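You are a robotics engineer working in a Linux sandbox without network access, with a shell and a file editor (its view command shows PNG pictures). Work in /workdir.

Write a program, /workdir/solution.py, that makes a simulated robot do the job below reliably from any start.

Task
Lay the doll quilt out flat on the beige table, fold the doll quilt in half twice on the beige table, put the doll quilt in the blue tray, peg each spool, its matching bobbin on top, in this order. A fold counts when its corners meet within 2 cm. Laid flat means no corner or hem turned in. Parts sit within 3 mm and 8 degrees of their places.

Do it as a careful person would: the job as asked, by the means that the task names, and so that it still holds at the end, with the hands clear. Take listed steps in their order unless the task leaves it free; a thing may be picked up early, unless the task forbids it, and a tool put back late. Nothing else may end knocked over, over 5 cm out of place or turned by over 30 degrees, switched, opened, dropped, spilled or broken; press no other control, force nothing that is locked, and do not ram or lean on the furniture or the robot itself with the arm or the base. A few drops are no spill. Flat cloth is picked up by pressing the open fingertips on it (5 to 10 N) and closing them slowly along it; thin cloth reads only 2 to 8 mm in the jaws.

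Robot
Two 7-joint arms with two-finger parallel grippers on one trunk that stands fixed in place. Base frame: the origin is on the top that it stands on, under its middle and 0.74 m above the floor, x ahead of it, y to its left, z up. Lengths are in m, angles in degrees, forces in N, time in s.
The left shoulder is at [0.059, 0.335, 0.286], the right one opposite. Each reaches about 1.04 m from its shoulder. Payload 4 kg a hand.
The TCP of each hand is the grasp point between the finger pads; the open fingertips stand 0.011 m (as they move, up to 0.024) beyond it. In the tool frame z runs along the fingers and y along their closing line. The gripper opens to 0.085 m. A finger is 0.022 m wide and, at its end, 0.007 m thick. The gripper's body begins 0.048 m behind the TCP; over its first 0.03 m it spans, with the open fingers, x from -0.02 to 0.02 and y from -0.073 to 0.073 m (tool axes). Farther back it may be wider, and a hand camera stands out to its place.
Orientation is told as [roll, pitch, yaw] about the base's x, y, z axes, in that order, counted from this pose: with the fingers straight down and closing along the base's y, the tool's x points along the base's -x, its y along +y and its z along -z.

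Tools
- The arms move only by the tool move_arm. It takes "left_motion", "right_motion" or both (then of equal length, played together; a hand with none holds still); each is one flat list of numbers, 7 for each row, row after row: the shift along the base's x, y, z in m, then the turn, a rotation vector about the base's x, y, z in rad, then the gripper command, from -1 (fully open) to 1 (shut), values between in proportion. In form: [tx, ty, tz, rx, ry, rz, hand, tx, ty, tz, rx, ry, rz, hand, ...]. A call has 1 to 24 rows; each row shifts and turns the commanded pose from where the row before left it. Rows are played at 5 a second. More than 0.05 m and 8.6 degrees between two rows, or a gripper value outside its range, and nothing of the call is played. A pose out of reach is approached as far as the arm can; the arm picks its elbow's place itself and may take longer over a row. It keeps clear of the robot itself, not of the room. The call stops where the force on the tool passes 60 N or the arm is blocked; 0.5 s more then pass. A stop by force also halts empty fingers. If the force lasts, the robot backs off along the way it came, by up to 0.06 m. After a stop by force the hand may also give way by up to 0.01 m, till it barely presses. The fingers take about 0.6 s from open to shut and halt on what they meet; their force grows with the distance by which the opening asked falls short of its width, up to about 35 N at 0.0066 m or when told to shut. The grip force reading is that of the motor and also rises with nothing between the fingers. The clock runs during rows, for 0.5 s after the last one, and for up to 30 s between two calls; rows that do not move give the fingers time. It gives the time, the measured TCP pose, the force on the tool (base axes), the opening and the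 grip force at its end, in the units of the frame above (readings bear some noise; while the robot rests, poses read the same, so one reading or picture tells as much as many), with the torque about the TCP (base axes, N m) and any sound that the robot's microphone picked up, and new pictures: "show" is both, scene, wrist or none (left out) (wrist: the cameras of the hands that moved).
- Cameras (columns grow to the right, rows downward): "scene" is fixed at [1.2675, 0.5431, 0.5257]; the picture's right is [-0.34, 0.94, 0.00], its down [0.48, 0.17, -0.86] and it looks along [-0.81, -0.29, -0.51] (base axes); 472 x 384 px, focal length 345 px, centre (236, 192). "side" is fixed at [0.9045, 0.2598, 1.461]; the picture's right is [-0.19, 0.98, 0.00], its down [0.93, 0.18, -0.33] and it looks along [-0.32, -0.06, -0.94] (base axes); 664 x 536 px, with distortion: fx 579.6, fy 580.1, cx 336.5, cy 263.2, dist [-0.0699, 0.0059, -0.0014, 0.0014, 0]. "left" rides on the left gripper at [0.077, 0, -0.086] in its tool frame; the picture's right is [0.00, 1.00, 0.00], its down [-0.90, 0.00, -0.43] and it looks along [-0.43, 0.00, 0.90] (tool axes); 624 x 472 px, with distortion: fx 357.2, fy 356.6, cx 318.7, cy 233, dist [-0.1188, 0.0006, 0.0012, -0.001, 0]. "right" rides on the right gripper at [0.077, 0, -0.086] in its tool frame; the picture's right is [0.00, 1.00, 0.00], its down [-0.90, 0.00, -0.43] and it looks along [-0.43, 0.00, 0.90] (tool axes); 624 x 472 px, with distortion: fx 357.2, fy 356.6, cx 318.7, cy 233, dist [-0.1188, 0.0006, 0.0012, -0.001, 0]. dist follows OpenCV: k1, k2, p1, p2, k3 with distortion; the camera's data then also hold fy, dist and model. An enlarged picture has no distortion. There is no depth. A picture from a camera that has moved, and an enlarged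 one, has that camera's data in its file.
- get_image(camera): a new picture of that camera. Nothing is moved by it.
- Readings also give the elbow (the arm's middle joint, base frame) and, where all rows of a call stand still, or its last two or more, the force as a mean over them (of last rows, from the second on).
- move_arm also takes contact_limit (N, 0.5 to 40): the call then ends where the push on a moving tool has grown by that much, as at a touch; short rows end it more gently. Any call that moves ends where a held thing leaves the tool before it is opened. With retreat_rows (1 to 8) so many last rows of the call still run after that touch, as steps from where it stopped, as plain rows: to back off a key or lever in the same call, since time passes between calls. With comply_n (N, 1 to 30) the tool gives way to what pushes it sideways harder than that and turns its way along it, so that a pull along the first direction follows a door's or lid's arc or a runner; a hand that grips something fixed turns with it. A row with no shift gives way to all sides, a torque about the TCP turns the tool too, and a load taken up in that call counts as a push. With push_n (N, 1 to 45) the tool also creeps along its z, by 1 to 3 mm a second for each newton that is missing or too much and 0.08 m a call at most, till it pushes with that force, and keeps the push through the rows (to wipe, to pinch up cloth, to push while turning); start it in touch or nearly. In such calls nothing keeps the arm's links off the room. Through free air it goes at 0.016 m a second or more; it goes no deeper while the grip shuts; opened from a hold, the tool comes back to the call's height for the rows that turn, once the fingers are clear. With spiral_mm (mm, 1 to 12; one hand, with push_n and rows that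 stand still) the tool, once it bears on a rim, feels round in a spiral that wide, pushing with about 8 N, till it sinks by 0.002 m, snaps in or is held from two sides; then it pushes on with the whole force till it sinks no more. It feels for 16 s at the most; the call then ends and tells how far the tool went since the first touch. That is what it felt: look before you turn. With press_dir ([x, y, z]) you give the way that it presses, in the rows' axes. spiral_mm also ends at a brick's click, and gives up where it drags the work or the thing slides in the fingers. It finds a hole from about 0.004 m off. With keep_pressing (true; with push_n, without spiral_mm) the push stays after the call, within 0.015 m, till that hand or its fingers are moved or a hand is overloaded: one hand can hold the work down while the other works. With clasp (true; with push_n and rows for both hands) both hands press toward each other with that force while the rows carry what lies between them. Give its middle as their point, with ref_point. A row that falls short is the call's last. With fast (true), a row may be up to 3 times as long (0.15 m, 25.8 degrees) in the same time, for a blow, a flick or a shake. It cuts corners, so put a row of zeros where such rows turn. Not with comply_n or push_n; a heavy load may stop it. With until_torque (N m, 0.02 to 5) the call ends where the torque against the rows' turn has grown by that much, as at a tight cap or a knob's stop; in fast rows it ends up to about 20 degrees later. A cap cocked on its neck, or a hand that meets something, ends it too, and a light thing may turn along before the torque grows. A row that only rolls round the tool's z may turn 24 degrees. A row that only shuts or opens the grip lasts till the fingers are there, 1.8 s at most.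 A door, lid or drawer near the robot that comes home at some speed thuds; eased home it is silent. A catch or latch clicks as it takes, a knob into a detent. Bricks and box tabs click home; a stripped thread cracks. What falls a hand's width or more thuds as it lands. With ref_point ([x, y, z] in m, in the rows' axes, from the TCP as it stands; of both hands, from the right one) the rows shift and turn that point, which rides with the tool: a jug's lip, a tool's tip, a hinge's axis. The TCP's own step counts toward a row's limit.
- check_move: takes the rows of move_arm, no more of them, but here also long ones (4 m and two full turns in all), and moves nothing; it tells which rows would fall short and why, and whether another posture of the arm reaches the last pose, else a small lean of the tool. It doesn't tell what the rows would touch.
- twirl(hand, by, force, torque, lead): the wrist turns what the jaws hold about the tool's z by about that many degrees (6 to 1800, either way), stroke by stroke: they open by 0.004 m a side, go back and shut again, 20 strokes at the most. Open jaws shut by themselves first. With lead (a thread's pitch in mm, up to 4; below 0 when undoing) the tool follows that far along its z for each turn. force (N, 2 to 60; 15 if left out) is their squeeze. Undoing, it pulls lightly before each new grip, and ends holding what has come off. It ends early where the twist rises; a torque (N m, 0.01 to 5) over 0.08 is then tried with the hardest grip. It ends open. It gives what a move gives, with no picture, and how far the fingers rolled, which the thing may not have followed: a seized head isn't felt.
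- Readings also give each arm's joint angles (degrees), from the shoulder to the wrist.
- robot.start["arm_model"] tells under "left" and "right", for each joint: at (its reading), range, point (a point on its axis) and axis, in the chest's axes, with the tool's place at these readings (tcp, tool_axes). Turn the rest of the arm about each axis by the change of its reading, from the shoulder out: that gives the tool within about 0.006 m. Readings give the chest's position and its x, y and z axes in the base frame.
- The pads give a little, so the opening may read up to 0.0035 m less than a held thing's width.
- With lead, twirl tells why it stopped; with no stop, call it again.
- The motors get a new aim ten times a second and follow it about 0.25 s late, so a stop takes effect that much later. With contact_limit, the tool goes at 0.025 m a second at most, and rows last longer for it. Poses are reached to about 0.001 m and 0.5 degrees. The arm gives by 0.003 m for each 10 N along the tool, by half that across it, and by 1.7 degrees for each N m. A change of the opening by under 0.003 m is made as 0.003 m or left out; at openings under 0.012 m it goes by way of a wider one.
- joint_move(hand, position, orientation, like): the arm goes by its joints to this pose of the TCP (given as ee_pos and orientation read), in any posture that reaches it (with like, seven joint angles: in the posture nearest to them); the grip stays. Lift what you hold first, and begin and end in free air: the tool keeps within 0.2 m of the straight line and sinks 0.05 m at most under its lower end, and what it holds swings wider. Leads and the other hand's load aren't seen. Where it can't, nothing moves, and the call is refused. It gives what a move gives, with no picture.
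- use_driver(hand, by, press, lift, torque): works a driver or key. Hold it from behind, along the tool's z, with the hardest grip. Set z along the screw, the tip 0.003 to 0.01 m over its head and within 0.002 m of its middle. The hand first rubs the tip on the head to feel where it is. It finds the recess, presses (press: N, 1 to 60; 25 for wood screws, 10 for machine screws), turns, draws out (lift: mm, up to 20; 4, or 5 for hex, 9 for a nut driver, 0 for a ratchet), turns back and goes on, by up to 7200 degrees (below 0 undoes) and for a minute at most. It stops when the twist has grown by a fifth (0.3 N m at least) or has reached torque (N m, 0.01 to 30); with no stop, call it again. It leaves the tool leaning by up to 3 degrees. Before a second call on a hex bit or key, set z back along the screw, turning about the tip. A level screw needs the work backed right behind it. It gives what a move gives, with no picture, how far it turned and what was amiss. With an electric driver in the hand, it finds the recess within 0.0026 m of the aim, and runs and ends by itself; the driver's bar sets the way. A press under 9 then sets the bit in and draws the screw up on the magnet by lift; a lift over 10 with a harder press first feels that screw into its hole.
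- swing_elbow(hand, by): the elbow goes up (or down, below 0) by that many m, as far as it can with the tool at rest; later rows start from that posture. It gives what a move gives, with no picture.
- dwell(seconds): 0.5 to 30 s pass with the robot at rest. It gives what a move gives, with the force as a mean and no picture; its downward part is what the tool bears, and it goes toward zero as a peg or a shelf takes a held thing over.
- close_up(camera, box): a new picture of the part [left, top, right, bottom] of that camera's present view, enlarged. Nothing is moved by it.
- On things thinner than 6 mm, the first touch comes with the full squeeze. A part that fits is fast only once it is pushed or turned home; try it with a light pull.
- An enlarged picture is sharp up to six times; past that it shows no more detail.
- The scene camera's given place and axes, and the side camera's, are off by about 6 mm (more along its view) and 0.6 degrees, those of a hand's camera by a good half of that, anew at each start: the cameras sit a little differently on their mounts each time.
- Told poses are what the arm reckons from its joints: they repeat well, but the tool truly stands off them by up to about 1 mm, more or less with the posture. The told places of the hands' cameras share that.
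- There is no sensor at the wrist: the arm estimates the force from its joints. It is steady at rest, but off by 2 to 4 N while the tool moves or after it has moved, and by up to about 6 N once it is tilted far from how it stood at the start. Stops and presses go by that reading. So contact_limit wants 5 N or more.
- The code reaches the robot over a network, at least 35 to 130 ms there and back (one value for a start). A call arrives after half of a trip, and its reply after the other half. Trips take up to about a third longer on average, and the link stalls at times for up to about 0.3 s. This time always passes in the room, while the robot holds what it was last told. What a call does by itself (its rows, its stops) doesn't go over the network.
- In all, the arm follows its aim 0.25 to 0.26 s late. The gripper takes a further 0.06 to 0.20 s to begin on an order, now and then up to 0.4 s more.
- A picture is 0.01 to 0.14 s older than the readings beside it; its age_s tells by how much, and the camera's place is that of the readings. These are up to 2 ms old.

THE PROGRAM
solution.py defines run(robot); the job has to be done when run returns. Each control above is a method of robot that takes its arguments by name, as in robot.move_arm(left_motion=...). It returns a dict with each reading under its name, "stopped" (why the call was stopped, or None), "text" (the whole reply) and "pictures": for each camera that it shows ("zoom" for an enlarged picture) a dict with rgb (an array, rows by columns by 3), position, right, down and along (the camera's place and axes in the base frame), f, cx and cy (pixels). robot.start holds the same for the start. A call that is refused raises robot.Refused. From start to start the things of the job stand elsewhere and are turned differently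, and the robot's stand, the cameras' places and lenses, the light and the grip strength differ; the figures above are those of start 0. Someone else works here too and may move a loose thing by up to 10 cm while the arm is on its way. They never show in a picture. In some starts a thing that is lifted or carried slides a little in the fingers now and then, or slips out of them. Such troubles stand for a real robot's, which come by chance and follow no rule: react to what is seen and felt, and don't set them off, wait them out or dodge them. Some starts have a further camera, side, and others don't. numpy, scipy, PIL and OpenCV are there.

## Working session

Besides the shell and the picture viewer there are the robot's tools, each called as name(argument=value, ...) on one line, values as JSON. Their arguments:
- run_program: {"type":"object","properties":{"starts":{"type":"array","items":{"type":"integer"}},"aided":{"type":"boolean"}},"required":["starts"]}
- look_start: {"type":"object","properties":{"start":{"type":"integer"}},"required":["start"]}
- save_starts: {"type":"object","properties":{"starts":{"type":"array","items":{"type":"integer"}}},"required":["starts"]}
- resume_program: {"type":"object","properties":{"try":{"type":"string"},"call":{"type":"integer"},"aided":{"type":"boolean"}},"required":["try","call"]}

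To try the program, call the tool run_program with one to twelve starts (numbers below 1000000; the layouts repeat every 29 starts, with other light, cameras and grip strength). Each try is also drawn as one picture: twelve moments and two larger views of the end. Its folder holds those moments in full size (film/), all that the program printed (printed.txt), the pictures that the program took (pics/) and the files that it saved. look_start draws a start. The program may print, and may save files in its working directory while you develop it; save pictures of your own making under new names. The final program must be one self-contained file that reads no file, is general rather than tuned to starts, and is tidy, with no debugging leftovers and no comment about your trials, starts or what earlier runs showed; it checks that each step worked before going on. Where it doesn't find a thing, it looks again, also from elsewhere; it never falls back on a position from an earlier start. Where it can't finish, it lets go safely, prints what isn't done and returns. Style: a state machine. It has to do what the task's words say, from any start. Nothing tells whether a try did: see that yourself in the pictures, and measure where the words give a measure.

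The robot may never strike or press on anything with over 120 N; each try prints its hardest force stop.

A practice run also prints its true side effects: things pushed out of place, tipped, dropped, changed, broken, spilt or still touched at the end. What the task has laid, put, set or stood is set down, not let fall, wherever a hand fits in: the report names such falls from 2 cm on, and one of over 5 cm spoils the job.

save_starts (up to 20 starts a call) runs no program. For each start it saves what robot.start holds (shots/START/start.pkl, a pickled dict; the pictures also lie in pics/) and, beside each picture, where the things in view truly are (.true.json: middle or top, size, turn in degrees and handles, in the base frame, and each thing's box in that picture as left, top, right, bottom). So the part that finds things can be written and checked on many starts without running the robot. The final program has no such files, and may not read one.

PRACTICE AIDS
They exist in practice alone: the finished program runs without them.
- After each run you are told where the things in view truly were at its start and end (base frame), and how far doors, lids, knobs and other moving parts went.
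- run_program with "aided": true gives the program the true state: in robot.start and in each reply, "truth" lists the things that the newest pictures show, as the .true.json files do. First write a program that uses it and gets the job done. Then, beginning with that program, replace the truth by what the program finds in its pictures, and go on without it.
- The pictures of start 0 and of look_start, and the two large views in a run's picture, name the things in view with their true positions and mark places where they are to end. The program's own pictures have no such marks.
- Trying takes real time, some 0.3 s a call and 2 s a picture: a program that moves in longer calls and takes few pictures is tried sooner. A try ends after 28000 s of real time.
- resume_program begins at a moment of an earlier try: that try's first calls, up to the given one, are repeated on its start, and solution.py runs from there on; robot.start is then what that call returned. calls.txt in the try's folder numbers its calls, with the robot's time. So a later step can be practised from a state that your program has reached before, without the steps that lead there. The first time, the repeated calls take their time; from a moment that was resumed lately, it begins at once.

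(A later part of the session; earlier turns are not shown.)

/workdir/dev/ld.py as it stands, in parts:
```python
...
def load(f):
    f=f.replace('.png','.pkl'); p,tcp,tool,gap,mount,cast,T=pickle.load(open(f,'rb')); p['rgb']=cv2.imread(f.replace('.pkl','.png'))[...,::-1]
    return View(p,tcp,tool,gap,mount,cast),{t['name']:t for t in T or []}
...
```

```bash
cd /workdir; cat src/b_vision.py src/e_scene.py
```

```text
# ---------------------------------------------------------------------------- cameras

def sample(image, xy):
    """Reads an image between its pixels, at an array of (column, row) pairs."""
    flat = np.asarray(xy, np.float32).reshape(-1, 2)
    padded = np.resize(flat, (-(-len(flat) // 1024), 1024, 2))
    values = cv2.remap(image, padded, None, cv2.INTER_LINEAR, borderMode=cv2.BORDER_REPLICATE)
    return values.reshape(-1, *image.shape[2:])[:len(flat)].reshape(np.shape(xy)[:-1] + image.shape[2:])


def hsv(rgb):
    """Hue in degrees, saturation, and brightness as a share of the table's."""
    h, s, v = cv2.cvtColor(np.asarray(rgb, np.float32).reshape(-1, 1, 3), cv2.COLOR_RGB2HSV).T
    return tuple(c.reshape(np.shape(rgb)[:-1]) for c in (h, s, v / TABLE_RGB[0]))


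def chroma(rgb):
    return rgb / np.maximum(rgb.sum(-1, keepdims=True), 1.0)


def disc(radius):
    return cv2.getStructuringElement(cv2.MORPH_ELLIPSE, (2 * int(radius) + 1,) * 2)


def morph(mask, operation, radius):
    return cv2.morphologyEx(mask.astype(np.uint8), operation, disc(max(radius, 1))) > 0


@dataclass
class Plan:
    """A picture redrawn as seen from straight above, true to scale at one height."""
    points: np.ndarray
    rgb: np.ndarray
    seen: np.ndarray
    step: float

    def xy(self, pixels):
        return self.points[0, 0, :2] + np.asarray(pixels, float) * self.step

    def pixel(self, xy):
        return (np.asarray(xy)[..., :2] - self.points[0, 0, :2]) / self.step


class View:
    """A hand camera's picture, with its colours balanced on the table's."""

    def __init__(self, picture, tcp, tool, gap, mount, cast):
        self.picture, self.tcp, self.tool, self.gap, self.mount = picture, tcp, tool, gap, mount
        self.axes = np.array([picture[k] for k in ("right", "down", "along")], float)
        self.focal = np.array([picture["f"], picture.get("fy", picture["f"])])
        self.middle = np.array([picture["cx"], picture["cy"]])
        self.rgb = picture["rgb"].astype(np.float32)
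        self.cast = self.table_colour(cast)
        self.rgb *= (TABLE_RGB / self.cast).astype(np.float32)

    @property
    def origin(self):
        return np.array(self.picture["position"]) + self.tool @ self.mount

    def bearings(self, points):
        local = (points - self.origin) @ self.axes.T
        return local[..., :2] / np.maximum(local[..., 2:], 1e-3)

    def pixels(self, points):
        n = np.clip(self.bearings(points), -1.3, 1.3)
        k1, k2, p1, p2, k3 = self.picture.get("dist", [0.0] * 5)
        x, y, r2 = n[..., 0], n[..., 1], (n**2).sum(-1)
        radial = 1 + r2 * (k1 + r2 * (k2 + r2 * k3))
        bent = np.stack([x * radial + 2 * p1 * x * y + p2 * (r2 + 2 * x * x),
                         y * radial + 2 * p2 * x * y + p1 * (r2 + 2 * y * y)], -1)
        return bent * self.focal + self.middle

    def colours(self, points):
        return sample(self.rgb, self.pixels(points))

    def sees(self, points):
        """Which points lie in the picture and aren't behind the camera's own fingers."""
        corners = np.array(np.meshgrid([-1, 1], [-1, 1], [-1, 1])).reshape(3, -1).T
        hidden = np.zeros((600, 600), np.uint8)
        for middle, half in hand_boxes(self.gap)[:7]:
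            outline = self.bearings(self.tcp + (middle + corners * (half + 0.0015)) @ self.tool.T)
            cv2.fillConvexPoly(hidden, cv2.convexHull((outline * 200 + 300).astype(np.int32)), 255)
        n, px = self.bearings(points), self.pixels(points)
        inside = ((px > 1) & (px < np.array(self.rgb.shape[1::-1]) - 2) & (abs(n) < 1.2)).all(-1)
        return inside & (sample(hidden, np.clip(n, -1.4, 1.4) * 200 + 300) == 0)

    def table_colour(self, cast):
        """The table's colour in this picture; cast is what it was in the camera's last one."""
        ground = self.grid(self.origin[:2], 1.2 * self.origin[2], 0.0, self.origin[2] / 40)
        colours = self.colours(ground[self.sees(ground) & on_table(ground, 0.01)])
        if cast is None:
            cast = np.median(colours, 0)
        for tolerance in (0.03, 0.015):
            alike = colours[np.linalg.norm(chroma(colours) - chroma(cast), axis=-1) < tolerance]
            if len(alike) > 150:
                cast = np.median(alike, 0)
        return cast

    @staticmethod
    def grid(centre, half, z, step):
        ticks = np.arange(-half, half + step / 2, step)
        x, y = np.meshgrid(centre[0] + ticks, centre[1] + ticks)
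        return np.stack([x, y, np.full_like(x, z)], -1)

    def plan(self, centre, half, z, step):
        points = self.grid(centre, half, z, step)
        return Plan(points, self.colours(points), self.sees(points), step)

    def overview(self, z):
        """A coarse plan of about all that the picture shows."""
        return self.plan(self.slide(self.origin + self.axes[2], z), 0.85 * self.origin[2], z, 0.002)

    def slide(self, point, z):
        """Where the line of sight through a point meets another height."""
        ray = point - self.origin
        return self.origin + ray * (z - self.origin[2]) / ray[2]


def fit_mount(view):
    """How far the camera sits from its told place, found from the outline of the open fingers."""
    edge, outward = [], []
    for side in (-1, 1):
        corners = view.tcp + (FINGER_OUTLINE * [1, side, 1]) @ view.tool.T
        for a, b in zip(corners, corners[1:]):
            edge += [a + (b - a) * t for t in np.linspace(0.2, 0.8, 10)]
            outward += [side * across(unit(view.pixels(b) - view.pixels(a)))] * 10
    edge, outward = np.array(edge), np.array(outward)
    light = cv2.GaussianBlur(view.rgb.max(2), (0, 0), 0.8)

    def contrast(shifts_mm, width):
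        pixels = view.pixels(edge - (0.001 * shifts_mm @ view.tool.T)[..., None, :])
        step = sample(light, pixels + outward * width) - sample(light, pixels - outward * width)
        return np.sqrt(np.maximum(step, 0) + 5).mean(-1)

    shifts = np.array(np.meshgrid(*[np.arange(-14, 14.1, 0.7)] * 3)).reshape(3, -1).T
    best = shifts[contrast(shifts, 1.5).argmax()]
    fine = best + shifts[abs(shifts).max(1) < 7.1] / 6
    return view.mount + 0.001 * fine[contrast(fine, 0.7).argmax()]


def triangulate(sightings):
    """The point nearest to the lines of sight (view, point), and by how much they miss it."""
    flats = [np.eye(3) - np.outer(*[unit(p - view.origin)] * 2) for view, p in sightings]
    point = np.linalg.solve(sum(flats), sum(f @ p for f, (_, p) in zip(flats, sightings)))
    return point, max(norm(f @ (point - p)) for f, (_, p) in zip(flats, sightings))


def fit_rect(plan, mask, size, least):
    """The rectangle of this size that best covers the mask.

    None if the mask fills under least of it, or if much of it lies outside the picture.
    """
    if (mask & plan.seen).sum() * plan.step**2 < least * size[0] * size[1]:
        return None
    reach = int(np.hypot(*size) / 2 / plan.step) + 4
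    solid = cv2.blur((mask & plan.seen).astype(np.float32), (reach, reach), borderType=cv2.BORDER_CONSTANT)
    window = tuple(slice(max(i - 2 * reach, 0), i + 2 * reach) for i in np.unravel_index(solid.argmax(), solid.shape))
    plan, mask = Plan(plan.points[window], plan.rgb[window], plan.seen[window], plan.step), mask[window]
    weight = np.where(plan.seen, np.where(mask, 1.0, -0.5), 0.0).astype(np.float32)
    offsets = View.grid((0, 0), reach * plan.step, 0, plan.step)

    def best_at(angle):
        depth = Rect(np.zeros(2), angle, size).distance(offsets) / plan.step
        kernel = (1.5 * np.clip(0.5 - depth, 0, 1) - 0.5 * np.clip(3.5 - depth, 0, 1)).astype(np.float32)
        fit = cv2.filter2D(weight, -1, kernel, borderType=cv2.BORDER_CONSTANT)
        _, score, _, pixel = cv2.minMaxLoc(fit)
        return score, angle, pixel

    _, angle, _ = max(map(best_at, range(0, 180, 6)))
    _, angle, pixel = max(map(best_at, np.arange(angle - 4, angle + 5)))
    rect = Rect(plan.xy(pixel), float(angle), size)
    seen = plan.seen & (rect.distance(plan.points) < 0)
    cells = size[0] * size[1] / plan.step**2
    return rect if (mask & seen).sum() > least * cells and seen.sum() > 0.85 * cells else None


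class Eyes:
    """Takes pictures with the hand cameras; the first few of each also calibrate it."""

    def __init__(self, arms):
        self.arms = arms
        self.mounts = {h: [] for h in HANDS}
        self.cast = {}
        self.last = None

    def look(self, hand):
        picture = self.arms.robot.get_image(camera=hand)["pictures"][hand]
        view = View(picture, self.arms.pos(hand), self.arms.axes(hand), self.arms.gap(hand),
                    np.zeros(3), self.cast.get(hand))
        self.cast[hand] = view.cast
        if len(self.mounts[hand]) < 5 and view.gap > FULL_GAP - 0.001:
            self.mounts[hand].append(fit_mount(view))
            log('mount', hand, self.mounts[hand][-1].round(4))  #DBG
        if self.mounts[hand]:
            view.mount = np.median(self.mounts[hand], 0)
        keep(view, hand)  #DBG
        self.last = view
        return view

    def look_down(self, hand, xy, height, yaw=None):
        """Takes a picture of a spot, with open fingers, from as nearly straight above as the arm can."""
        for yaw in [yaw] * (yaw is not None) + [easy_yaw(hand, xy)]:
            for slant in sorted(range(-20, 31, 2), key=abs):
                tilt = leaning(yaw, CAMERA_PITCH + slant)
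                camera = at(xy + height * np.tan(np.radians(slant)) * along(yaw), height)
                p = camera - tool_axes(yaw, tilt) @ CAMERA_IN_TOOL
                if in_reach(hand, p, yaw, tilt):
                    self.arms.travel(hand, p, yaw, tilt, height=min(p[2], 0.15), gap=FULL_GAP)
                    if p[2] > 0.2:
                        self.arms.straighten(hand)
                    return self.look(hand)
        raise Mishap("the camera can't be brought over the spot")


# ---------------------------------------------------------------------------- the scene

class Scene:
    """Where things were last seen."""

    def __init__(self):
        self.tray = self.stand = self.board = self.quilt = None
        self.parts = {}
        self.pegged = {}
        self.seen_from = {}

    def note_furniture(self, view):
        """Takes over the places that a view shows, where things have moved or it shows them better."""
        for name, find in (("tray", find_tray), ("stand", find_stand), ("board", find_board)):
            old, new = getattr(self, name), find(view)
            if new is None:
                continue
            distance = norm(view.origin - at(new.centre, 0.0))
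            if old is not None:
                new.angle = old.angle + (new.angle - old.angle + 90) % 180 - 90
            if old is None or distance < self.seen_from[name] + 0.02 or norm(new.centre - old.centre) > 0.015:
                log(name, new.centre.round(4), new.angle, true_rect(dict(tray='blue tray', stand='peg stand', board='')[name]))  #DBG
                setattr(self, name, new)
                self.seen_from[name] = distance

    def shows_things(self, view, points, rgb):
        """Which of these points on the table have the stand, the board or the tray before them."""
        covered = np.zeros(len(points), bool)
        for rect, top in ((self.stand, STAND_TOP), (self.board, BOARD_TOP), (self.tray, TRAY_RIM)):
            if rect is not None:
                raised = view.origin + (points - view.origin) * (1 - top / view.origin[2])
                within = np.minimum(rect.distance(points), rect.distance(raised)) < 0.01
                if rect is self.tray:
                    within &= tray_blue(rgb) | (rect.distance(raised) > -0.012)
                covered |= within
        return covered

    def obstacles(self, without=None, cloth=True):
        """Points on everything that a hand has to keep clear of."""
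        points = [part.body() for key, part in self.parts.items() if key != without]
        if self.tray is not None:
            points.append([at(xy, z) for xy in self.tray.rim(0.006) for z in (TRAY_RIM, TRAY_RIM / 2)])
        if self.board is not None:
            rim = Rect(self.board.centre, self.board.angle, np.add(BOARD_SIZE, 0.012))
            points.append([at(xy, BOARD_TOP - 0.002) for xy in rim.grid(0.006)])
        if self.stand is not None:
            points.append([at(xy, STAND_TOP) for xy in self.stand.grid(0.006)])
            for index, xy in enumerate(peg_places(self.stand)):
                points.append([at(xy, z) for z in np.arange(PEG_TOP + 0.004, 0, -0.005)])
                if index in self.pegged.values():
                    points.append(Part("spool", None, at(xy, PEG_TOP - 0.006)).body())
        if cloth and self.quilt is not None:
            points.append([at(xy, 0.015) for xy in self.quilt.outline[::3]])
        return np.vstack([np.zeros((0, 3))] + [np.reshape(p, (-1, 3)) for p in points])

    def work_area(self):
        """A free square of the quilt's size on the table, as near as may be to where both hands reach best."""
        best = (SHOULDER["left"][:2] + SHOULDER["right"][:2]) / 2 + 0.38 * U - 0.14 * V
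        fixed = np.vstack([rect.rim(0.01) for rect in (self.tray, self.stand, self.board) if rect is not None])

        def cost(area):
            room = Rect(area.centre, area.angle, (QUILT_SIDE, QUILT_SIDE + 0.06)).distance(fixed).min()
            return norm(area.centre - best) + 0.003 * abs(area.angle - TABLE_YAW) - 2 * min(room, 0.035) - 6 * min(room, 0.01)

        return min((Rect(best + u * U + v * V, TABLE_YAW + turn, (QUILT_SIDE, QUILT_SIDE))
                    for u in np.arange(-0.06, 0.081, 0.005) for v in np.arange(-0.04, 0.161, 0.02)
                    for turn in (0, -10, 10, -20, 20)), key=cost)
```

```bash
cd /workdir; for s in 0 4 13 18 23 6 3; do echo "--- $s"; grep -E "REL|== (FOLD|STOW|CHECK)" runs/053_start$s/log.txt | cut -c1-170; done; ls runs | tail -15
```

```text
--- 0
 483.1 == FOLD_ONCE  real 1327 calls 226 j3 [9.9, 14.8] elbow v 0.130
 489.9 REL touch    [(167, 163, 1), (164, -159, 1), (-168, -172, 4), (-156, 159, 19)] all 475 top 19 gaps 0.0504 0.0504
 497.3 REL closed   [(147, 169, 1), (144, -163, 1), (-148, -173, 3), (-138, 158, 20)] all 453 top 20 gaps 0.0021 0.0021
 502.4 REL carried  [(147, 167, 1), (146, -162, 1), (144, -174, 1), (144, 162, 1)] all 342 top 24 gaps 0.0021 0.0021
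 506.8 REL released [(148, 167, 1), (146, -162, 1), (144, -174, 1), (144, 163, 1)] all 342 top 17 gaps 0.05 0.0508
 506.8 == FOLD_TWICE  real 1386 calls 235 j3 [6.6, 14.5] elbow v 0.052
 519.7 REL touch    [(173, -74, 1), (-157, -77, 1), (-169, -75, 1), (168, -70, 1)] all 342 top 15 gaps 0.0853 0.0853
 525.0 REL closed   [(134, -78, 1), (-111, -85, 1), (-127, -84, 1), (134, -74, 1)] all 262 top 36 gaps 0.0032 0.0036
 528.6 REL carried  [(-17, -78, 54), (-25, -80, 77), (-27, -78, 53), (-26, -73, 55)] all 24 top 215 gaps 0.0032 0.0036
 531.4 REL carried  [(-121, -80, 1), (-121, -82, 1), (-132, -82, 3), (-126, -73, 1)] all 11 top 39 gaps 0.0032 0.004
 536.2 REL released [(-121, -79, 1), (-122, -82, 1), (-133, -81, 2), (-126, -73, 1)] all 12 top 27 gaps 0.0353 0.0349
 536.2 == STOW  real 1500 calls 248 j3 [-20.5, 51.6] elbow v 0.126
 558.4 REL touch    [(-124, -84, 1), (-124, -86, 1), (-137, -86, 3), (-128, -78, 1)] all 13 top 28 gaps 0.0703 0.0708
 562.5 REL closed   [(-91, -83, 1), (-94, -86, 1), (-111, -85, 2), (-95, -77, 1)] all 21 top 47 gaps 0.0076 0.0076
 566.5 REL carried  [(-34, -84, 77), (-36, -80, 88), (-42, -84, 66), (-36, -66, 82)] all 25 top 213 gaps 0.0027 0.0071
 568.9 REL carried  [(-96, -94, 6), (-105, -93, 6), (-124, -90, 7), (-100, -89, 6)] all 28 top 57 gaps 0.0027 0.0071
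 573.1 REL released [(-103, -93, 7), (-110, -91, 6), (-129, -89, 7), (-107, -88, 6)] all 27 top 38 gaps 0.0349 0.0353
 573.1 == CHECK_TRAY  real 1608 calls 263 j3 [-8.9, 48.7] elbow v 0.076
--- 4
 207.2 == FOLD_ONCE  real 618 calls 98 j3 [18.5, 34.9] elbow v 0.112
 214.6 REL touch    [(163, 165, 4), (-165, 164, 1), (-166, -161, 7), (163, -171, 1)] all 470 top 10 gaps 0.0503 0.0503
 218.1 REL closed   [(146, 164, 4), (-146, 167, 1), (-148, -168, 4), (145, -173, 1)] all 450 top 17 gaps 0.0019 0.0019
 223.1 REL carried  [(151, 163, 4), (147, 165, 2), (144, -169, 1), (148, -173, 1)] all 339 top 23 gaps 0.0019 0.0019
 226.6 REL released [(151, 163, 4), (148, 166, 2), (144, -169, 1), (148, -172, 1)] all 339 top 16 gaps 0.0496 0.0507
 226.6 == FOLD_TWICE  real 679 calls 107 j3 [13.3, 35.6] elbow v 0.043
 242.0 REL touch    [(166, -78, 5), (169, -75, 2), (-165, -70, 1), (-168, -73, 1)] all 338 top 13 gaps 0.0851 0.0851
 247.5 REL closed   [(111, -93, 5), (130, -79, 1), (-130, -75, 1), (-131, -77, 1)] all 262 top 37 gaps 0.0059 0.003
 251.3 REL carried  [(10, -76, 58), (-3, -65, 51), (-22, -73, 57), (-23, -74, 61)] all 34 top 215 gaps 0.0033 0.003
 254.6 REL carried  [(-135, -78, 1), (-145, -64, 1), (-148, -72, 1), (-149, -69, 1)] all 17 top 40 gaps 0.003 0.003
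 259.8 REL released [(-135, -77, 1), (-145, -64, 1), (-148, -72, 1), (-149, -69, 1)] all 17 top 23 gaps 0.0348 0.0348
 259.8 == STOW  real 823 calls 121 j3 [-17.3, 24.8] elbow v 0.123
 281.9 REL touch    [(-126, -89, 1), (-137, -77, 1), (-140, -85, 1), (-140, -82, 1)] all 17 top 23 gaps 0.0703 0.0703
 285.9 REL closed   [(-103, -83, 1), (-115, -70, 1), (-116, -76, 1), (-115, -75, 2)] all 17 top 36 gaps 0.0044 0.0037
 290.1 REL carried  [(-14, -43, 29), (-17, -60, 61), (-32, -79, 67), (-35, -73, 70)] all 55 top 207 gaps 0.0044 0.0037
 292.4 REL carried  [(-102, -51, 5), (-95, -46, 6), (-120, -79, 5), (-123, -78, 5)] all 42 top 49 gaps 0.0044 0.0037
 296.8 REL released [(-104, -51, 5), (-97, -45, 6), (-123, -79, 5), (-125, -78, 5)] all 43 top 34 gaps 0.0355 0.0355
 296.8 == CHECK_TRAY  real 988 calls 136 j3 [-6.0, 15.4] elbow v 0.096
--- 13
 195.5 == FOLD_ONCE  real 564 calls 99 j3 [14.1, -8.1] elbow v 0.122
 202.2 REL touch    [(165, 163, 4), (164, -164, 1), (-166, -171, 1), (-166, 154, 13)] all 472 top 13 gaps 0.0503 0.05
 206.8 REL closed   [(146, 168, 1), (146, -165, 1), (-147, -173, 1), (-145, 156, 13)] all 451 top 24 gaps 0.002 0.002
 211.6 REL carried  [(149, 166, 1), (149, -165, 1), (145, -173, 2), (147, 159, 1)] all 339 top 24 gaps 0.002 0.002
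 215.9 REL released [(149, 166, 1), (149, -165, 1), (146, -172, 2), (147, 158, 1)] all 339 top 14 gaps 0.05 0.0508
 215.9 == FOLD_TWICE  real 615 calls 108 j3 [9.9, -7.0] elbow v 0.048
 228.3 REL touch    [(175, -77, 1), (-155, -78, 1), (-163, -75, 2), (168, -74, 1)] all 339 top 12 gaps 0.0852 0.0852
 234.5 REL closed   [(131, -80, 3), (-114, -73, 1), (-127, -69, 3), (132, -76, 1)] all 261 top 35 gaps 0.0027 0.0036
 238.2 REL carried  [(-5, -80, 56), (-27, -62, 81), (-29, -62, 62), (-19, -73, 54)] all 38 top 219 gaps 0.0027 0.0036
 240.9 REL carried  [(-134, -78, 6), (-129, -65, 4), (-147, -60, 10), (-146, -71, 5)] all 22 top 40 gaps 0.0027 0.0036
 244.8 REL released [(-136, -79, 5), (-130, -66, 4), (-149, -62, 10), (-148, -72, 5)] all 23 top 26 gaps 0.0348 0.0348
 244.8 == STOW  real 757 calls 121 j3 [-20.9, 31.6] elbow v 0.127
 265.0 REL touch    [(-130, -91, 5), (-125, -77, 4), (-143, -74, 10), (-142, -85, 5)] all 23 top 25 gaps 0.0707 0.0704
 268.9 REL closed   [(-101, -90, 5), (-96, -76, 4), (-113, -74, 10), (-113, -84, 5)] all 20 top 39 gaps 0.0071 0.0048
 272.9 REL carried  [(-38, -90, 53), (-44, -65, 87), (-57, -73, 70), (-55, -82, 65)] all 43 top 204 gaps 0.0032 0.0036
 275.3 REL carried  [(-124, -95, 11), (-107, -70, 8), (-125, -73, 12), (-121, -91, 17)] all 31 top 49 gaps 0.0032 0.0036
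 278.6 REL released [(-125, -93, 12), (-109, -66, 8), (-127, -70, 12), (-123, -89, 16)] all 32 top 37 gaps 0.0352 0.0348
 278.6 == CHECK_TRAY  real 913 calls 136 j3 [-16.0, 29.2] elbow v 0.103
--- 18
 130.7 == FOLD_ONCE  real 398 calls 66 j3 [24.6, 2.9] elbow v 0.101
 137.9 REL touch    [(167, -161, 3), (166, 162, 9), (-164, 164, 2), (-165, -171, 1)] all 471 top 9 gaps 0.0504 0.0504
 145.7 REL closed   [(145, -167, 3), (148, 165, 9), (-147, 166, 2), (-146, -170, 1)] all 447 top 18 gaps 0.0024 0.0024
 150.4 REL carried  [(149, -167, 5), (149, 165, 10), (146, 167, 1), (148, -168, 1)] all 336 top 22 gaps 0.0024 0.0024
 154.5 REL released [(149, -167, 5), (149, 165, 10), (146, 167, 1), (148, -168, 1)] all 336 top 14 gaps 0.05 0.05
 154.5 == FOLD_TWICE  real 458 calls 75 j3 [18.0, 2.9] elbow v 0.036
 167.7 REL touch    [(-164, -75, 5), (166, -78, 10), (168, -75, 1), (-167, -74, 1)] all 336 top 14 gaps 0.0851 0.0847
 173.1 REL closed   [(-130, -73, 6), (128, -67, 10), (132, -68, 1), (-140, -68, 1)] all 273 top 36 gaps 0.0032 0.0028
 176.8 REL carried  [(-29, -72, 62), (0, -72, 56), (-14, -76, 55), (-17, -55, 27)] all 41 top 215 gaps 0.0032 0.0028
 179.6 REL carried  [(-145, -75, 6), (-121, -70, 1), (-129, -74, 2), (-169, -42, 2)] all 55 top 38 gaps 0.0035 0.0028
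 188.6 REL released [(-142, -77, 5), (-117, -73, 1), (-127, -76, 2), (-169, -45, 2)] all 59 top 26 gaps 0.036 0.0347
 188.6 == STOW  real 580 calls 88 j3 [-6.3, 41.3] elbow v 0.110
 532.7 == FOLD_ONCE  real 1722 calls 265 j3 [14.9, -1.3] elbow v 0.119
 539.4 REL touch    [(-167, -163, 1), (162, -158, 9), (160, 168, 2), (-166, 163, 6)] all 467 top 9 gaps 0.0504 0.05
 546.6 REL closed   [(-146, -168, 1), (144, -160, 10), (143, 172, 2), (-145, 166, 5)] all 448 top 17 gaps 0.0021 0.0024
 551.9 REL carried  [(141, -170, 4), (147, -161, 12), (146, 171, 6), (144, 164, 1)] all 342 top 23 gaps 0.0021 0.0024
 556.1 REL released [(141, -169, 4), (147, -160, 11), (146, 171, 6), (144, 166, 1)] all 342 top 17 gaps 0.0504 0.05
 556.1 == FOLD_TWICE  real 1765 calls 274 j3 [10.6, 0.4] elbow v 0.047
 567.7 REL touch    [(-167, -65, 4), (-158, -72, 11), (173, -76, 6), (168, -75, 1)] all 342 top 16 gaps 0.0851 0.0851
 573.0 REL closed   [(-126, -71, 5), (-115, -74, 10), (132, -79, 7), (132, -77, 1)] all 260 top 36 gaps 0.0032 0.0046
 576.6 REL carried  [(-34, -55, 59), (-43, -75, 80), (-11, -79, 53), (-23, -74, 52)] all 42 top 214 gaps 0.0032 0.0046
 579.3 REL carried  [(-143, -60, 13), (-129, -78, 7), (-110, -88, 1), (-125, -81, 3)] all 45 top 39 gaps 0.0032 0.0046
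 584.0 REL released [(-141, -58, 13), (-127, -75, 8), (-110, -86, 1), (-124, -79, 4)] all 44 top 31 gaps 0.0353 0.0353
 584.0 == STOW  real 1875 calls 287 j3 [-20.5, 37.0] elbow v 0.125
 604.3 REL touch    [(-141, -64, 13), (-128, -80, 9), (-103, -94, 1), (-116, -87, 2)] all 50 top 32 gaps 0.0703 0.07
 608.3 REL closed   [(-112, -59, 12), (-100, -77, 10), (-73, -92, 1), (-85, -85, 2)] all 53 top 39 gaps 0.0053 0.0123
 612.9 REL carried  [(-48, -68, 72), (-48, -77, 89), (-29, -75, 54), (-36, -77, 64)] all 40 top 206 gaps 0.0035 0.0077
 615.2 REL carried  [(-121, -69, 13), (-104, -79, 16), (-118, -78, 5), (-123, -76, 7)] all 22 top 50 gaps 0.0035 0.0077
 619.3 REL released [(-125, -67, 13), (-108, -78, 16), (-123, -76, 5), (-128, -75, 7)] all 22 top 36 gaps 0.0357 0.0357
 619.3 == CHECK_TRAY  real 2007 calls 302 j3 [-8.3, 31.3] elbow v 0.067
--- 23
 152.6 == FOLD_ONCE  real 473 calls 79 j3 [30.2, 1.3] elbow v 0.090
 159.7 REL touch    [(162, -166, 2), (170, 162, 1), (-164, 162, 6), (-163, -169, 1)] all 471 top 12 gaps 0.0503 0.05
 167.1 REL closed   [(143, -170, 2), (151, 164, 1), (-145, 164, 6), (-146, -169, 1)] all 448 top 18 gaps 0.0031 0.0024
 171.9 REL carried  [(145, -169, 4), (151, 165, 1), (147, 165, 1), (145, -169, 1)] all 336 top 23 gaps 0.002 0.0024
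 176.3 REL released [(145, -168, 4), (151, 164, 1), (147, 165, 1), (145, -170, 1)] all 336 top 12 gaps 0.0507 0.0503
 176.3 == FOLD_TWICE  real 539 calls 88 j3 [25.5, 0.9] elbow v 0.018
 189.0 REL touch    [(-160, -75, 4), (172, -77, 1), (172, -73, 1), (-162, -74, 1)] all 336 top 12 gaps 0.0853 0.0853
 194.3 REL closed   [(-107, -80, 5), (132, -78, 1), (133, -76, 1), (-127, -72, 2)] all 261 top 36 gaps 0.0031 0.0031
 198.0 REL carried  [(-23, -91, 90), (-7, -77, 53), (-17, -77, 53), (-15, -70, 52)] all 44 top 215 gaps 0.0027 0.0031
 201.0 REL carried  [(-121, -89, 3), (-134, -69, 1), (-140, -64, 2), (-149, -68, 1)] all 35 top 37 gaps 0.0041 0.0037
 205.7 REL released [(-122, -87, 4), (-134, -68, 1), (-140, -65, 3), (-148, -68, 1)] all 33 top 31 gaps 0.0347 0.0357
 205.7 == STOW  real 663 calls 101 j3 [-1.0, 36.9] elbow v 0.102
 226.4 REL touch    [(-123, -88, 5), (-132, -69, 1), (-138, -65, 2), (-146, -69, 1)] all 31 top 28 gaps 0.0704 0.0704
 230.4 REL closed   [(-94, -84, 5), (-107, -65, 1), (-111, -62, 1), (-118, -66, 1)] all 30 top 42 gaps 0.0075 0.0051
 234.3 REL carried  [(-39, -88, 93), (-32, -61, 60), (-35, -67, 64), (-36, -63, 66)] all 43 top 210 gaps 0.0068 0.0048
 236.7 REL carried  [(-101, -91, 9), (-121, -56, 5), (-122, -66, 6), (-125, -68, 7)] all 40 top 53 gaps 0.0068 0.0048
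 240.2 REL released [(-105, -89, 8), (-124, -55, 5), (-125, -64, 6), (-128, -66, 7)] all 39 top 40 gaps 0.0347 0.0347
 240.2 == CHECK_TRAY  real 816 calls 116 j3 [-0.5, 35.1] elbow v 0.102
--- 6
 302.7 == FOLD_ONCE  real 975 calls 143 j3 [11.1, 19.3] elbow v 0.128
 310.0 REL touch    [(161, 162, 6), (164, -169, 1), (-165, -161, 1), (-165, 163, 1)] all 469 top 9 gaps 0.0505 0.0505
 317.6 REL closed   [(144, 164, 6), (147, -168, 1), (-147, -163, 1), (-145, 164, 1)] all 443 top 23 gaps 0.0019 0.0034
 322.2 REL carried  [(144, 166, 11), (152, -164, 1), (144, -166, 1), (145, 163, 9)] all 333 top 23 gaps 0.0019 0.0019
 326.3 REL released [(145, 165, 11), (152, -165, 1), (145, -167, 1), (145, 162, 9)] all 333 top 15 gaps 0.0505 0.0505
 326.3 == FOLD_TWICE  real 1055 calls 152 j3 [7.5, 20.3] elbow v 0.052
 338.4 REL touch    [(165, -72, 11), (-164, -80, 1), (-166, -72, 1), (163, -72, 9)] all 333 top 12 gaps 0.0851 0.0851
 343.6 REL closed   [(121, -80, 10), (-127, -77, 1), (-130, -75, 1), (124, -79, 9)] all 255 top 36 gaps 0.0042 0.0042
 347.2 REL carried  [(-12, -70, 55), (-30, -80, 67), (-30, -73, 57), (-13, -70, 54)] all 24 top 214 gaps 0.003 0.0042
 350.8 REL carried  [(-118, -73, 1), (-135, -75, 1), (-129, -74, 1), (-125, -67, 1)] all 17 top 35 gaps 0.0034 0.0042
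 354.7 REL released [(-119, -72, 1), (-142, -75, 1), (-141, -72, 1), (-127, -67, 1)] all 24 top 29 gaps 0.0357 0.0353
 354.7 == STOW  real 1161 calls 165 j3 [-18.3, 57.2] elbow v 0.124
 375.9 REL touch    [(-108, -80, 1), (-133, -81, 1), (-131, -80, 1), (-117, -75, 1)] all 25 top 28 gaps 0.0703 0.0703
 380.4 REL closed   [(-77, -80, 1), (-103, -80, 1), (-102, -79, 1), (-86, -75, 1)] all 26 top 37 gaps 0.003 0.0129
 385.2 REL carried  [(-7, -85, 88), (-18, -80, 83), (-20, -76, 76), (-12, -77, 94)] all 20 top 209 gaps 0.003 0.0122
 387.8 REL carried  [(-84, -94, 5), (-111, -85, 5), (-112, -82, 5), (-88, -78, 5)] all 31 top 50 gaps 0.003 0.0122
 392.1 REL released [(-85, -94, 5), (-112, -87, 5), (-112, -84, 5), (-90, -78, 5)] all 29 top 40 gaps 0.0353 0.0353
 392.1 == CHECK_TRAY  real 1312 calls 180 j3 [5.0, 41.3] elbow v 0.082
--- 3
 273.0 == FOLD_ONCE  real 803 calls 146 j3 [4.6, -35.2] elbow v 0.138
 279.9 REL touch    [(-167, 169, 1), (-168, -169, 1), (165, -166, 7), (170, 164, 1)] all 476 top 7 gaps 0.0506 0.0499
 283.4 REL closed   [(-147, 169, 1), (-148, -169, 1), (146, -168, 7), (149, 166, 1)] all 449 top 17 gaps 0.0019 0.0019
 288.3 REL carried  [(147, 169, 1), (148, -169, 2), (148, -168, 8), (151, 166, 1)] all 339 top 24 gaps 0.0019 0.0019
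 291.9 REL released [(147, 169, 1), (148, -169, 2), (148, -167, 8), (152, 165, 1)] all 339 top 13 gaps 0.0506 0.0496
 291.9 == FOLD_TWICE  real 877 calls 155 j3 [-0.6, -25.9] elbow v 0.064
 303.9 REL touch    [(173, -78, 1), (-165, -73, 2), (-163, -73, 8), (169, -83, 1)] all 339 top 12 gaps 0.0851 0.0851
 309.2 REL closed   [(134, -80, 1), (-121, -85, 3), (-108, -90, 8), (131, -83, 2)] all 257 top 36 gaps 0.0067 0.0032
 312.8 REL carried  [(-15, -79, 49), (-28, -82, 59), (-31, -90, 73), (-14, -77, 51)] all 31 top 213 gaps 0.0045 0.0032
 315.6 REL carried  [(-141, -82, 1), (-144, -81, 4), (-126, -97, 6), (-122, -81, 1)] all 25 top 35 gaps 0.0045 0.0032
 319.7 REL released [(-142, -81, 1), (-144, -81, 4), (-125, -96, 7), (-122, -82, 1)] all 24 top 34 gaps 0.0352 0.0352
 319.7 == STOW  real 1007 calls 168 j3 [-27.4, 13.1] elbow v 0.135
 340.9 REL touch    [(-140, -85, 1), (-142, -85, 5), (-123, -101, 7), (-119, -85, 1)] all 24 top 36 gaps 0.0701 0.0704
 344.9 REL closed   [(-115, -83, 1), (-116, -83, 4), (-96, -96, 8), (-94, -86, 1)] all 25 top 50 gaps 0.0045 0.007
 348.9 REL carried  [(-15, -83, 62), (-37, -78, 64), (-32, -97, 88), (-20, -72, 46)] all 50 top 216 gaps 0.0045 0.0035
 351.3 REL carried  [(-104, -94, 5), (-124, -83, 8), (-100, -104, 10), (-100, -80, 5)] all 32 top 63 gaps 0.0045 0.0035
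 355.5 REL released [(-104, -93, 5), (-125, -82, 8), (-100, -103, 10), (-98, -81, 5)] all 32 top 35 gaps 0.0352 0.0355
 355.5 == CHECK_TRAY  real 1127 calls 183 j3 [-10.4, 6.4] elbow v 0.093
050_start23
051_start23
052_start23
053_start0
053_start1
053_start13
053_start18
053_start2
053_start23
053_start3
053_start4
053_start5
053_start6
053_start7
053_start9
```

```bash
cd /workdir; python3 - <<'E'
import pickle,glob
for d in ['053_start0','053_start4','053_start6']:
    fs=sorted(glob.glob(f'runs/{d}/v*.pkl'))[-9:]
    for f in fs:
        t=pickle.load(open(f,'rb'))[-1]
        for x in t:
            if x['name']=='doll quilt': print(f[-25:], x['own_corners'], x['top_z'], x['lies_open'])
    print()
print([x for x in t if x['name']=='doll quilt'])
E
ls runs/053_start0 | head -150 | tr '\n' ' '
```

```text
053_start0/v051_right.pkl [[0.638, 0.222, 0.001], [0.413, -0.011, 0.001], [0.163, 0.209, 0.004], [0.4, 0.441, 0.02]] 0.02 0.99
053_start0/v052_right.pkl [[0.622, 0.213, 0.001], [0.389, -0.021, 0.001], [0.379, -0.028, 0.001], [0.616, 0.212, 0.001]] 0.017 0.5
/053_start0/v053_left.pkl [[0.622, 0.213, 0.001], [0.389, -0.021, 0.001], [0.379, -0.028, 0.001], [0.616, 0.212, 0.001]] 0.017 0.5
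053_start0/v054_right.pkl [[0.622, 0.213, 0.001], [0.389, -0.021, 0.001], [0.379, -0.028, 0.001], [0.616, 0.212, 0.001]] 0.017 0.5
053_start0/v055_right.pkl [[0.304, 0.089, 0.001], [0.303, 0.087, 0.001], [0.292, 0.088, 0.002], [0.3, 0.096, 0.001]] 0.027 0.27
053_start0/v056_right.pkl [[0.304, 0.089, 0.001], [0.303, 0.087, 0.001], [0.292, 0.088, 0.002], [0.3, 0.096, 0.001]] 0.027 0.27
/053_start0/v057_left.pkl [[0.304, 0.089, 0.001], [0.303, 0.087, 0.001], [0.292, 0.088, 0.002], [0.3, 0.096, 0.001]] 0.027 0.27
053_start0/v058_right.pkl [[0.304, 0.089, 0.001], [0.303, 0.087, 0.001], [0.292, 0.088, 0.002], [0.3, 0.096, 0.001]] 0.027 0.27
/053_start0/v059_left.pkl [[0.258, -0.282, 0.007], [0.251, -0.285, 0.006], [0.234, -0.294, 0.007], [0.252, -0.28, 0.006]] 0.038 0.25

053_start4/v025_right.pkl [[0.694, 0.137, 0.004], [0.463, 0.37, 0.001], [0.23, 0.143, 0.007], [0.454, -0.1, 0.001]] 0.01 0.98
053_start4/v026_right.pkl [[0.621, 0.207, 0.004], [0.62, 0.211, 0.002], [0.382, -0.025, 0.001], [0.382, -0.03, 0.001]] 0.016 0.5
/053_start4/v027_left.pkl [[0.621, 0.207, 0.004], [0.62, 0.211, 0.002], [0.382, -0.025, 0.001], [0.382, -0.03, 0.001]] 0.016 0.5
053_start4/v028_right.pkl [[0.621, 0.207, 0.004], [0.62, 0.211, 0.002], [0.382, -0.025, 0.001], [0.382, -0.03, 0.001]] 0.016 0.5
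053_start4/v029_right.pkl [[0.29, 0.094, 0.001], [0.281, 0.108, 0.001], [0.277, 0.1, 0.001], [0.277, 0.103, 0.001]] 0.023 0.26
053_start4/v030_right.pkl [[0.29, 0.094, 0.001], [0.281, 0.108, 0.001], [0.277, 0.1, 0.001], [0.277, 0.103, 0.001]] 0.023 0.26
/053_start4/v031_left.pkl [[0.29, 0.094, 0.001], [0.281, 0.108, 0.001], [0.277, 0.1, 0.001], [0.277, 0.103, 0.001]] 0.023 0.26
053_start4/v032_right.pkl [[0.29, 0.094, 0.001], [0.281, 0.108, 0.001], [0.277, 0.1, 0.001], [0.277, 0.103, 0.001]] 0.023 0.26
/053_start4/v033_left.pkl [[0.211, -0.242, 0.005], [0.212, -0.233, 0.006], [0.217, -0.275, 0.005], [0.215, -0.276, 0.005]] 0.034 0.23

053_start6/v033_right.pkl [[0.67, 0.181, 0.006], [0.438, -0.056, 0.001], [0.21, 0.183, 0.001], [0.44, 0.413, 0.001]] 0.009 0.98
053_start6/v034_right.pkl [[0.617, 0.214, 0.011], [0.39, -0.027, 0.001], [0.384, -0.023, 0.001], [0.616, 0.212, 0.009]] 0.015 0.49
/053_start6/v035_left.pkl [[0.617, 0.214, 0.011], [0.39, -0.027, 0.001], [0.384, -0.023, 0.001], [0.616, 0.212, 0.009]] 0.015 0.49
053_start6/v036_right.pkl [[0.617, 0.214, 0.011], [0.39, -0.027, 0.001], [0.384, -0.023, 0.001], [0.616, 0.212, 0.009]] 0.015 0.49
053_start6/v037_right.pkl [[0.308, 0.096, 0.001], [0.284, 0.095, 0.001], [0.286, 0.098, 0.001], [0.3, 0.102, 0.001]] 0.029 0.25
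053_start6/v038_right.pkl [[0.308, 0.096, 0.001], [0.284, 0.095, 0.001], [0.286, 0.098, 0.001], [0.3, 0.102, 0.001]] 0.029 0.25
/053_start6/v039_left.pkl [[0.308, 0.096, 0.001], [0.284, 0.095, 0.001], [0.286, 0.098, 0.001], [0.3, 0.102, 0.001]] 0.029 0.25
053_start6/v040_right.pkl [[0.308, 0.096, 0.001], [0.284, 0.095, 0.001], [0.286, 0.098, 0.001], [0.3, 0.102, 0.001]] 0.029 0.25
/053_start6/v041_left.pkl [[0.285, -0.274, 0.005], [0.265, -0.293, 0.005], [0.262, -0.292, 0.005], [0.269, -0.27, 0.005]] 0.04 0.22

[{'name': 'doll quilt', 'centre': [0.236, -0.189, 0.016], 'corners': [[0.265, -0.293, 0.005], [0.333, -0.176, 0.018], [0.189, -0.099, 0.033], [0.12, -0.212, 0.005]], 'top_z': 0.04, 'own_corners': [[0.285, -0.274, 0.005], [0.265, -0.293, 0.005], [0.262, -0.292, 0.005], [0.269, -0.27, 0.005]], 'lies_open': 0.22}]
calls.txt film film.png log.txt pics printed.txt q007.jpg q010.jpg q013.jpg q016.jpg q019.jpg q022.jpg q026.jpg q029.jpg q032.jpg q034.jpg q038.jpg q039.jpg q042.jpg q045.jpg q048.jpg q049.jpg q052.jpg q055.jpg q059.jpg solution.py state_000.pkl state_007.pkl state_020.pkl state_031.pkl state_046.pkl state_065.pkl state_078.pkl state_092.pkl state_111.pkl state_130.pkl state_141.pkl state_149.pkl state_162.pkl state_172.pkl state_187.pkl state_204.pkl state_215.pkl state_223.pkl state_226.pkl state_235.pkl state_248.pkl state_263.pkl v001_left.pkl v001_left.png v002_left.pkl v002_left.png v003_left.pkl v003_left.png v004_left.pkl v004_left.png v005_left.pkl v005_left.png v006_left.pkl v006_left.png v007_left.pkl v007_left.png v008_left.pkl v008_left.png v009_right.pkl v009_right.png v010_right.pkl v010_right.png v011_left.pkl v011_left.png v012_right.pkl v012_right.png v013_right.pkl v013_right.png v014_left.pkl v014_left.png v015_right.pkl v015_right.png v016_right.pkl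 v016_right.png v017_left.pkl v017_left.png v018_right.pkl v018_right.png v019_right.pkl v019_right.png v020_left.pkl v020_left.png v021_right.pkl v021_right.png v022_right.pkl v022_right.png v023_left.pkl v023_left.png v024_right.pkl v024_right.png v025_right.pkl v025_right.png v026_right.pkl v026_right.png v027_left.pkl v027_left.png v028_right.pkl v028_right.png v029_right.pkl v029_right.png v030_left.pkl v030_left.png v031_right.pkl v031_right.png v032_right.pkl v032_right.png v033_right.pkl v033_right.png v034_right.pkl v034_right.png v035_left.pkl v035_left.png v036_right.pkl v036_right.png v037_right.pkl v037_right.png v038_right.pkl v038_right.png v039_right.pkl v039_right.png v040_left.pkl v040_left.png v041_right.pkl v041_right.png v042_right.pkl v042_right.png v043_left.pkl v043_left.png v044_right.pkl v044_right.png v045_right.pkl v045_right.png v046_left.pkl v046_left.png v047_right.pkl v047_right.png v048_right.pkl v048_right.png v049_right.pkl v049_right.png v050_left.pkl v050_left.png v051_right.pkl v051_right.png 
```

```bash
cd /workdir; python3 - <<'E'
import cv2,numpy as np
fs=['runs/053_start0/q052.jpg','runs/053_start0/q055.jpg','runs/053_start4/q026.jpg','runs/053_start4/q029.jpg']
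ims=[cv2.resize(cv2.imread(f),(700,700),interpolation=cv2.INTER_CUBIC) for f in fs]
cv2.imwrite('/tmp/m.png',np.vstack([np.hstack(ims[:2]),np.hstack(ims[2:])]))
E
```

```text
(no output)
```

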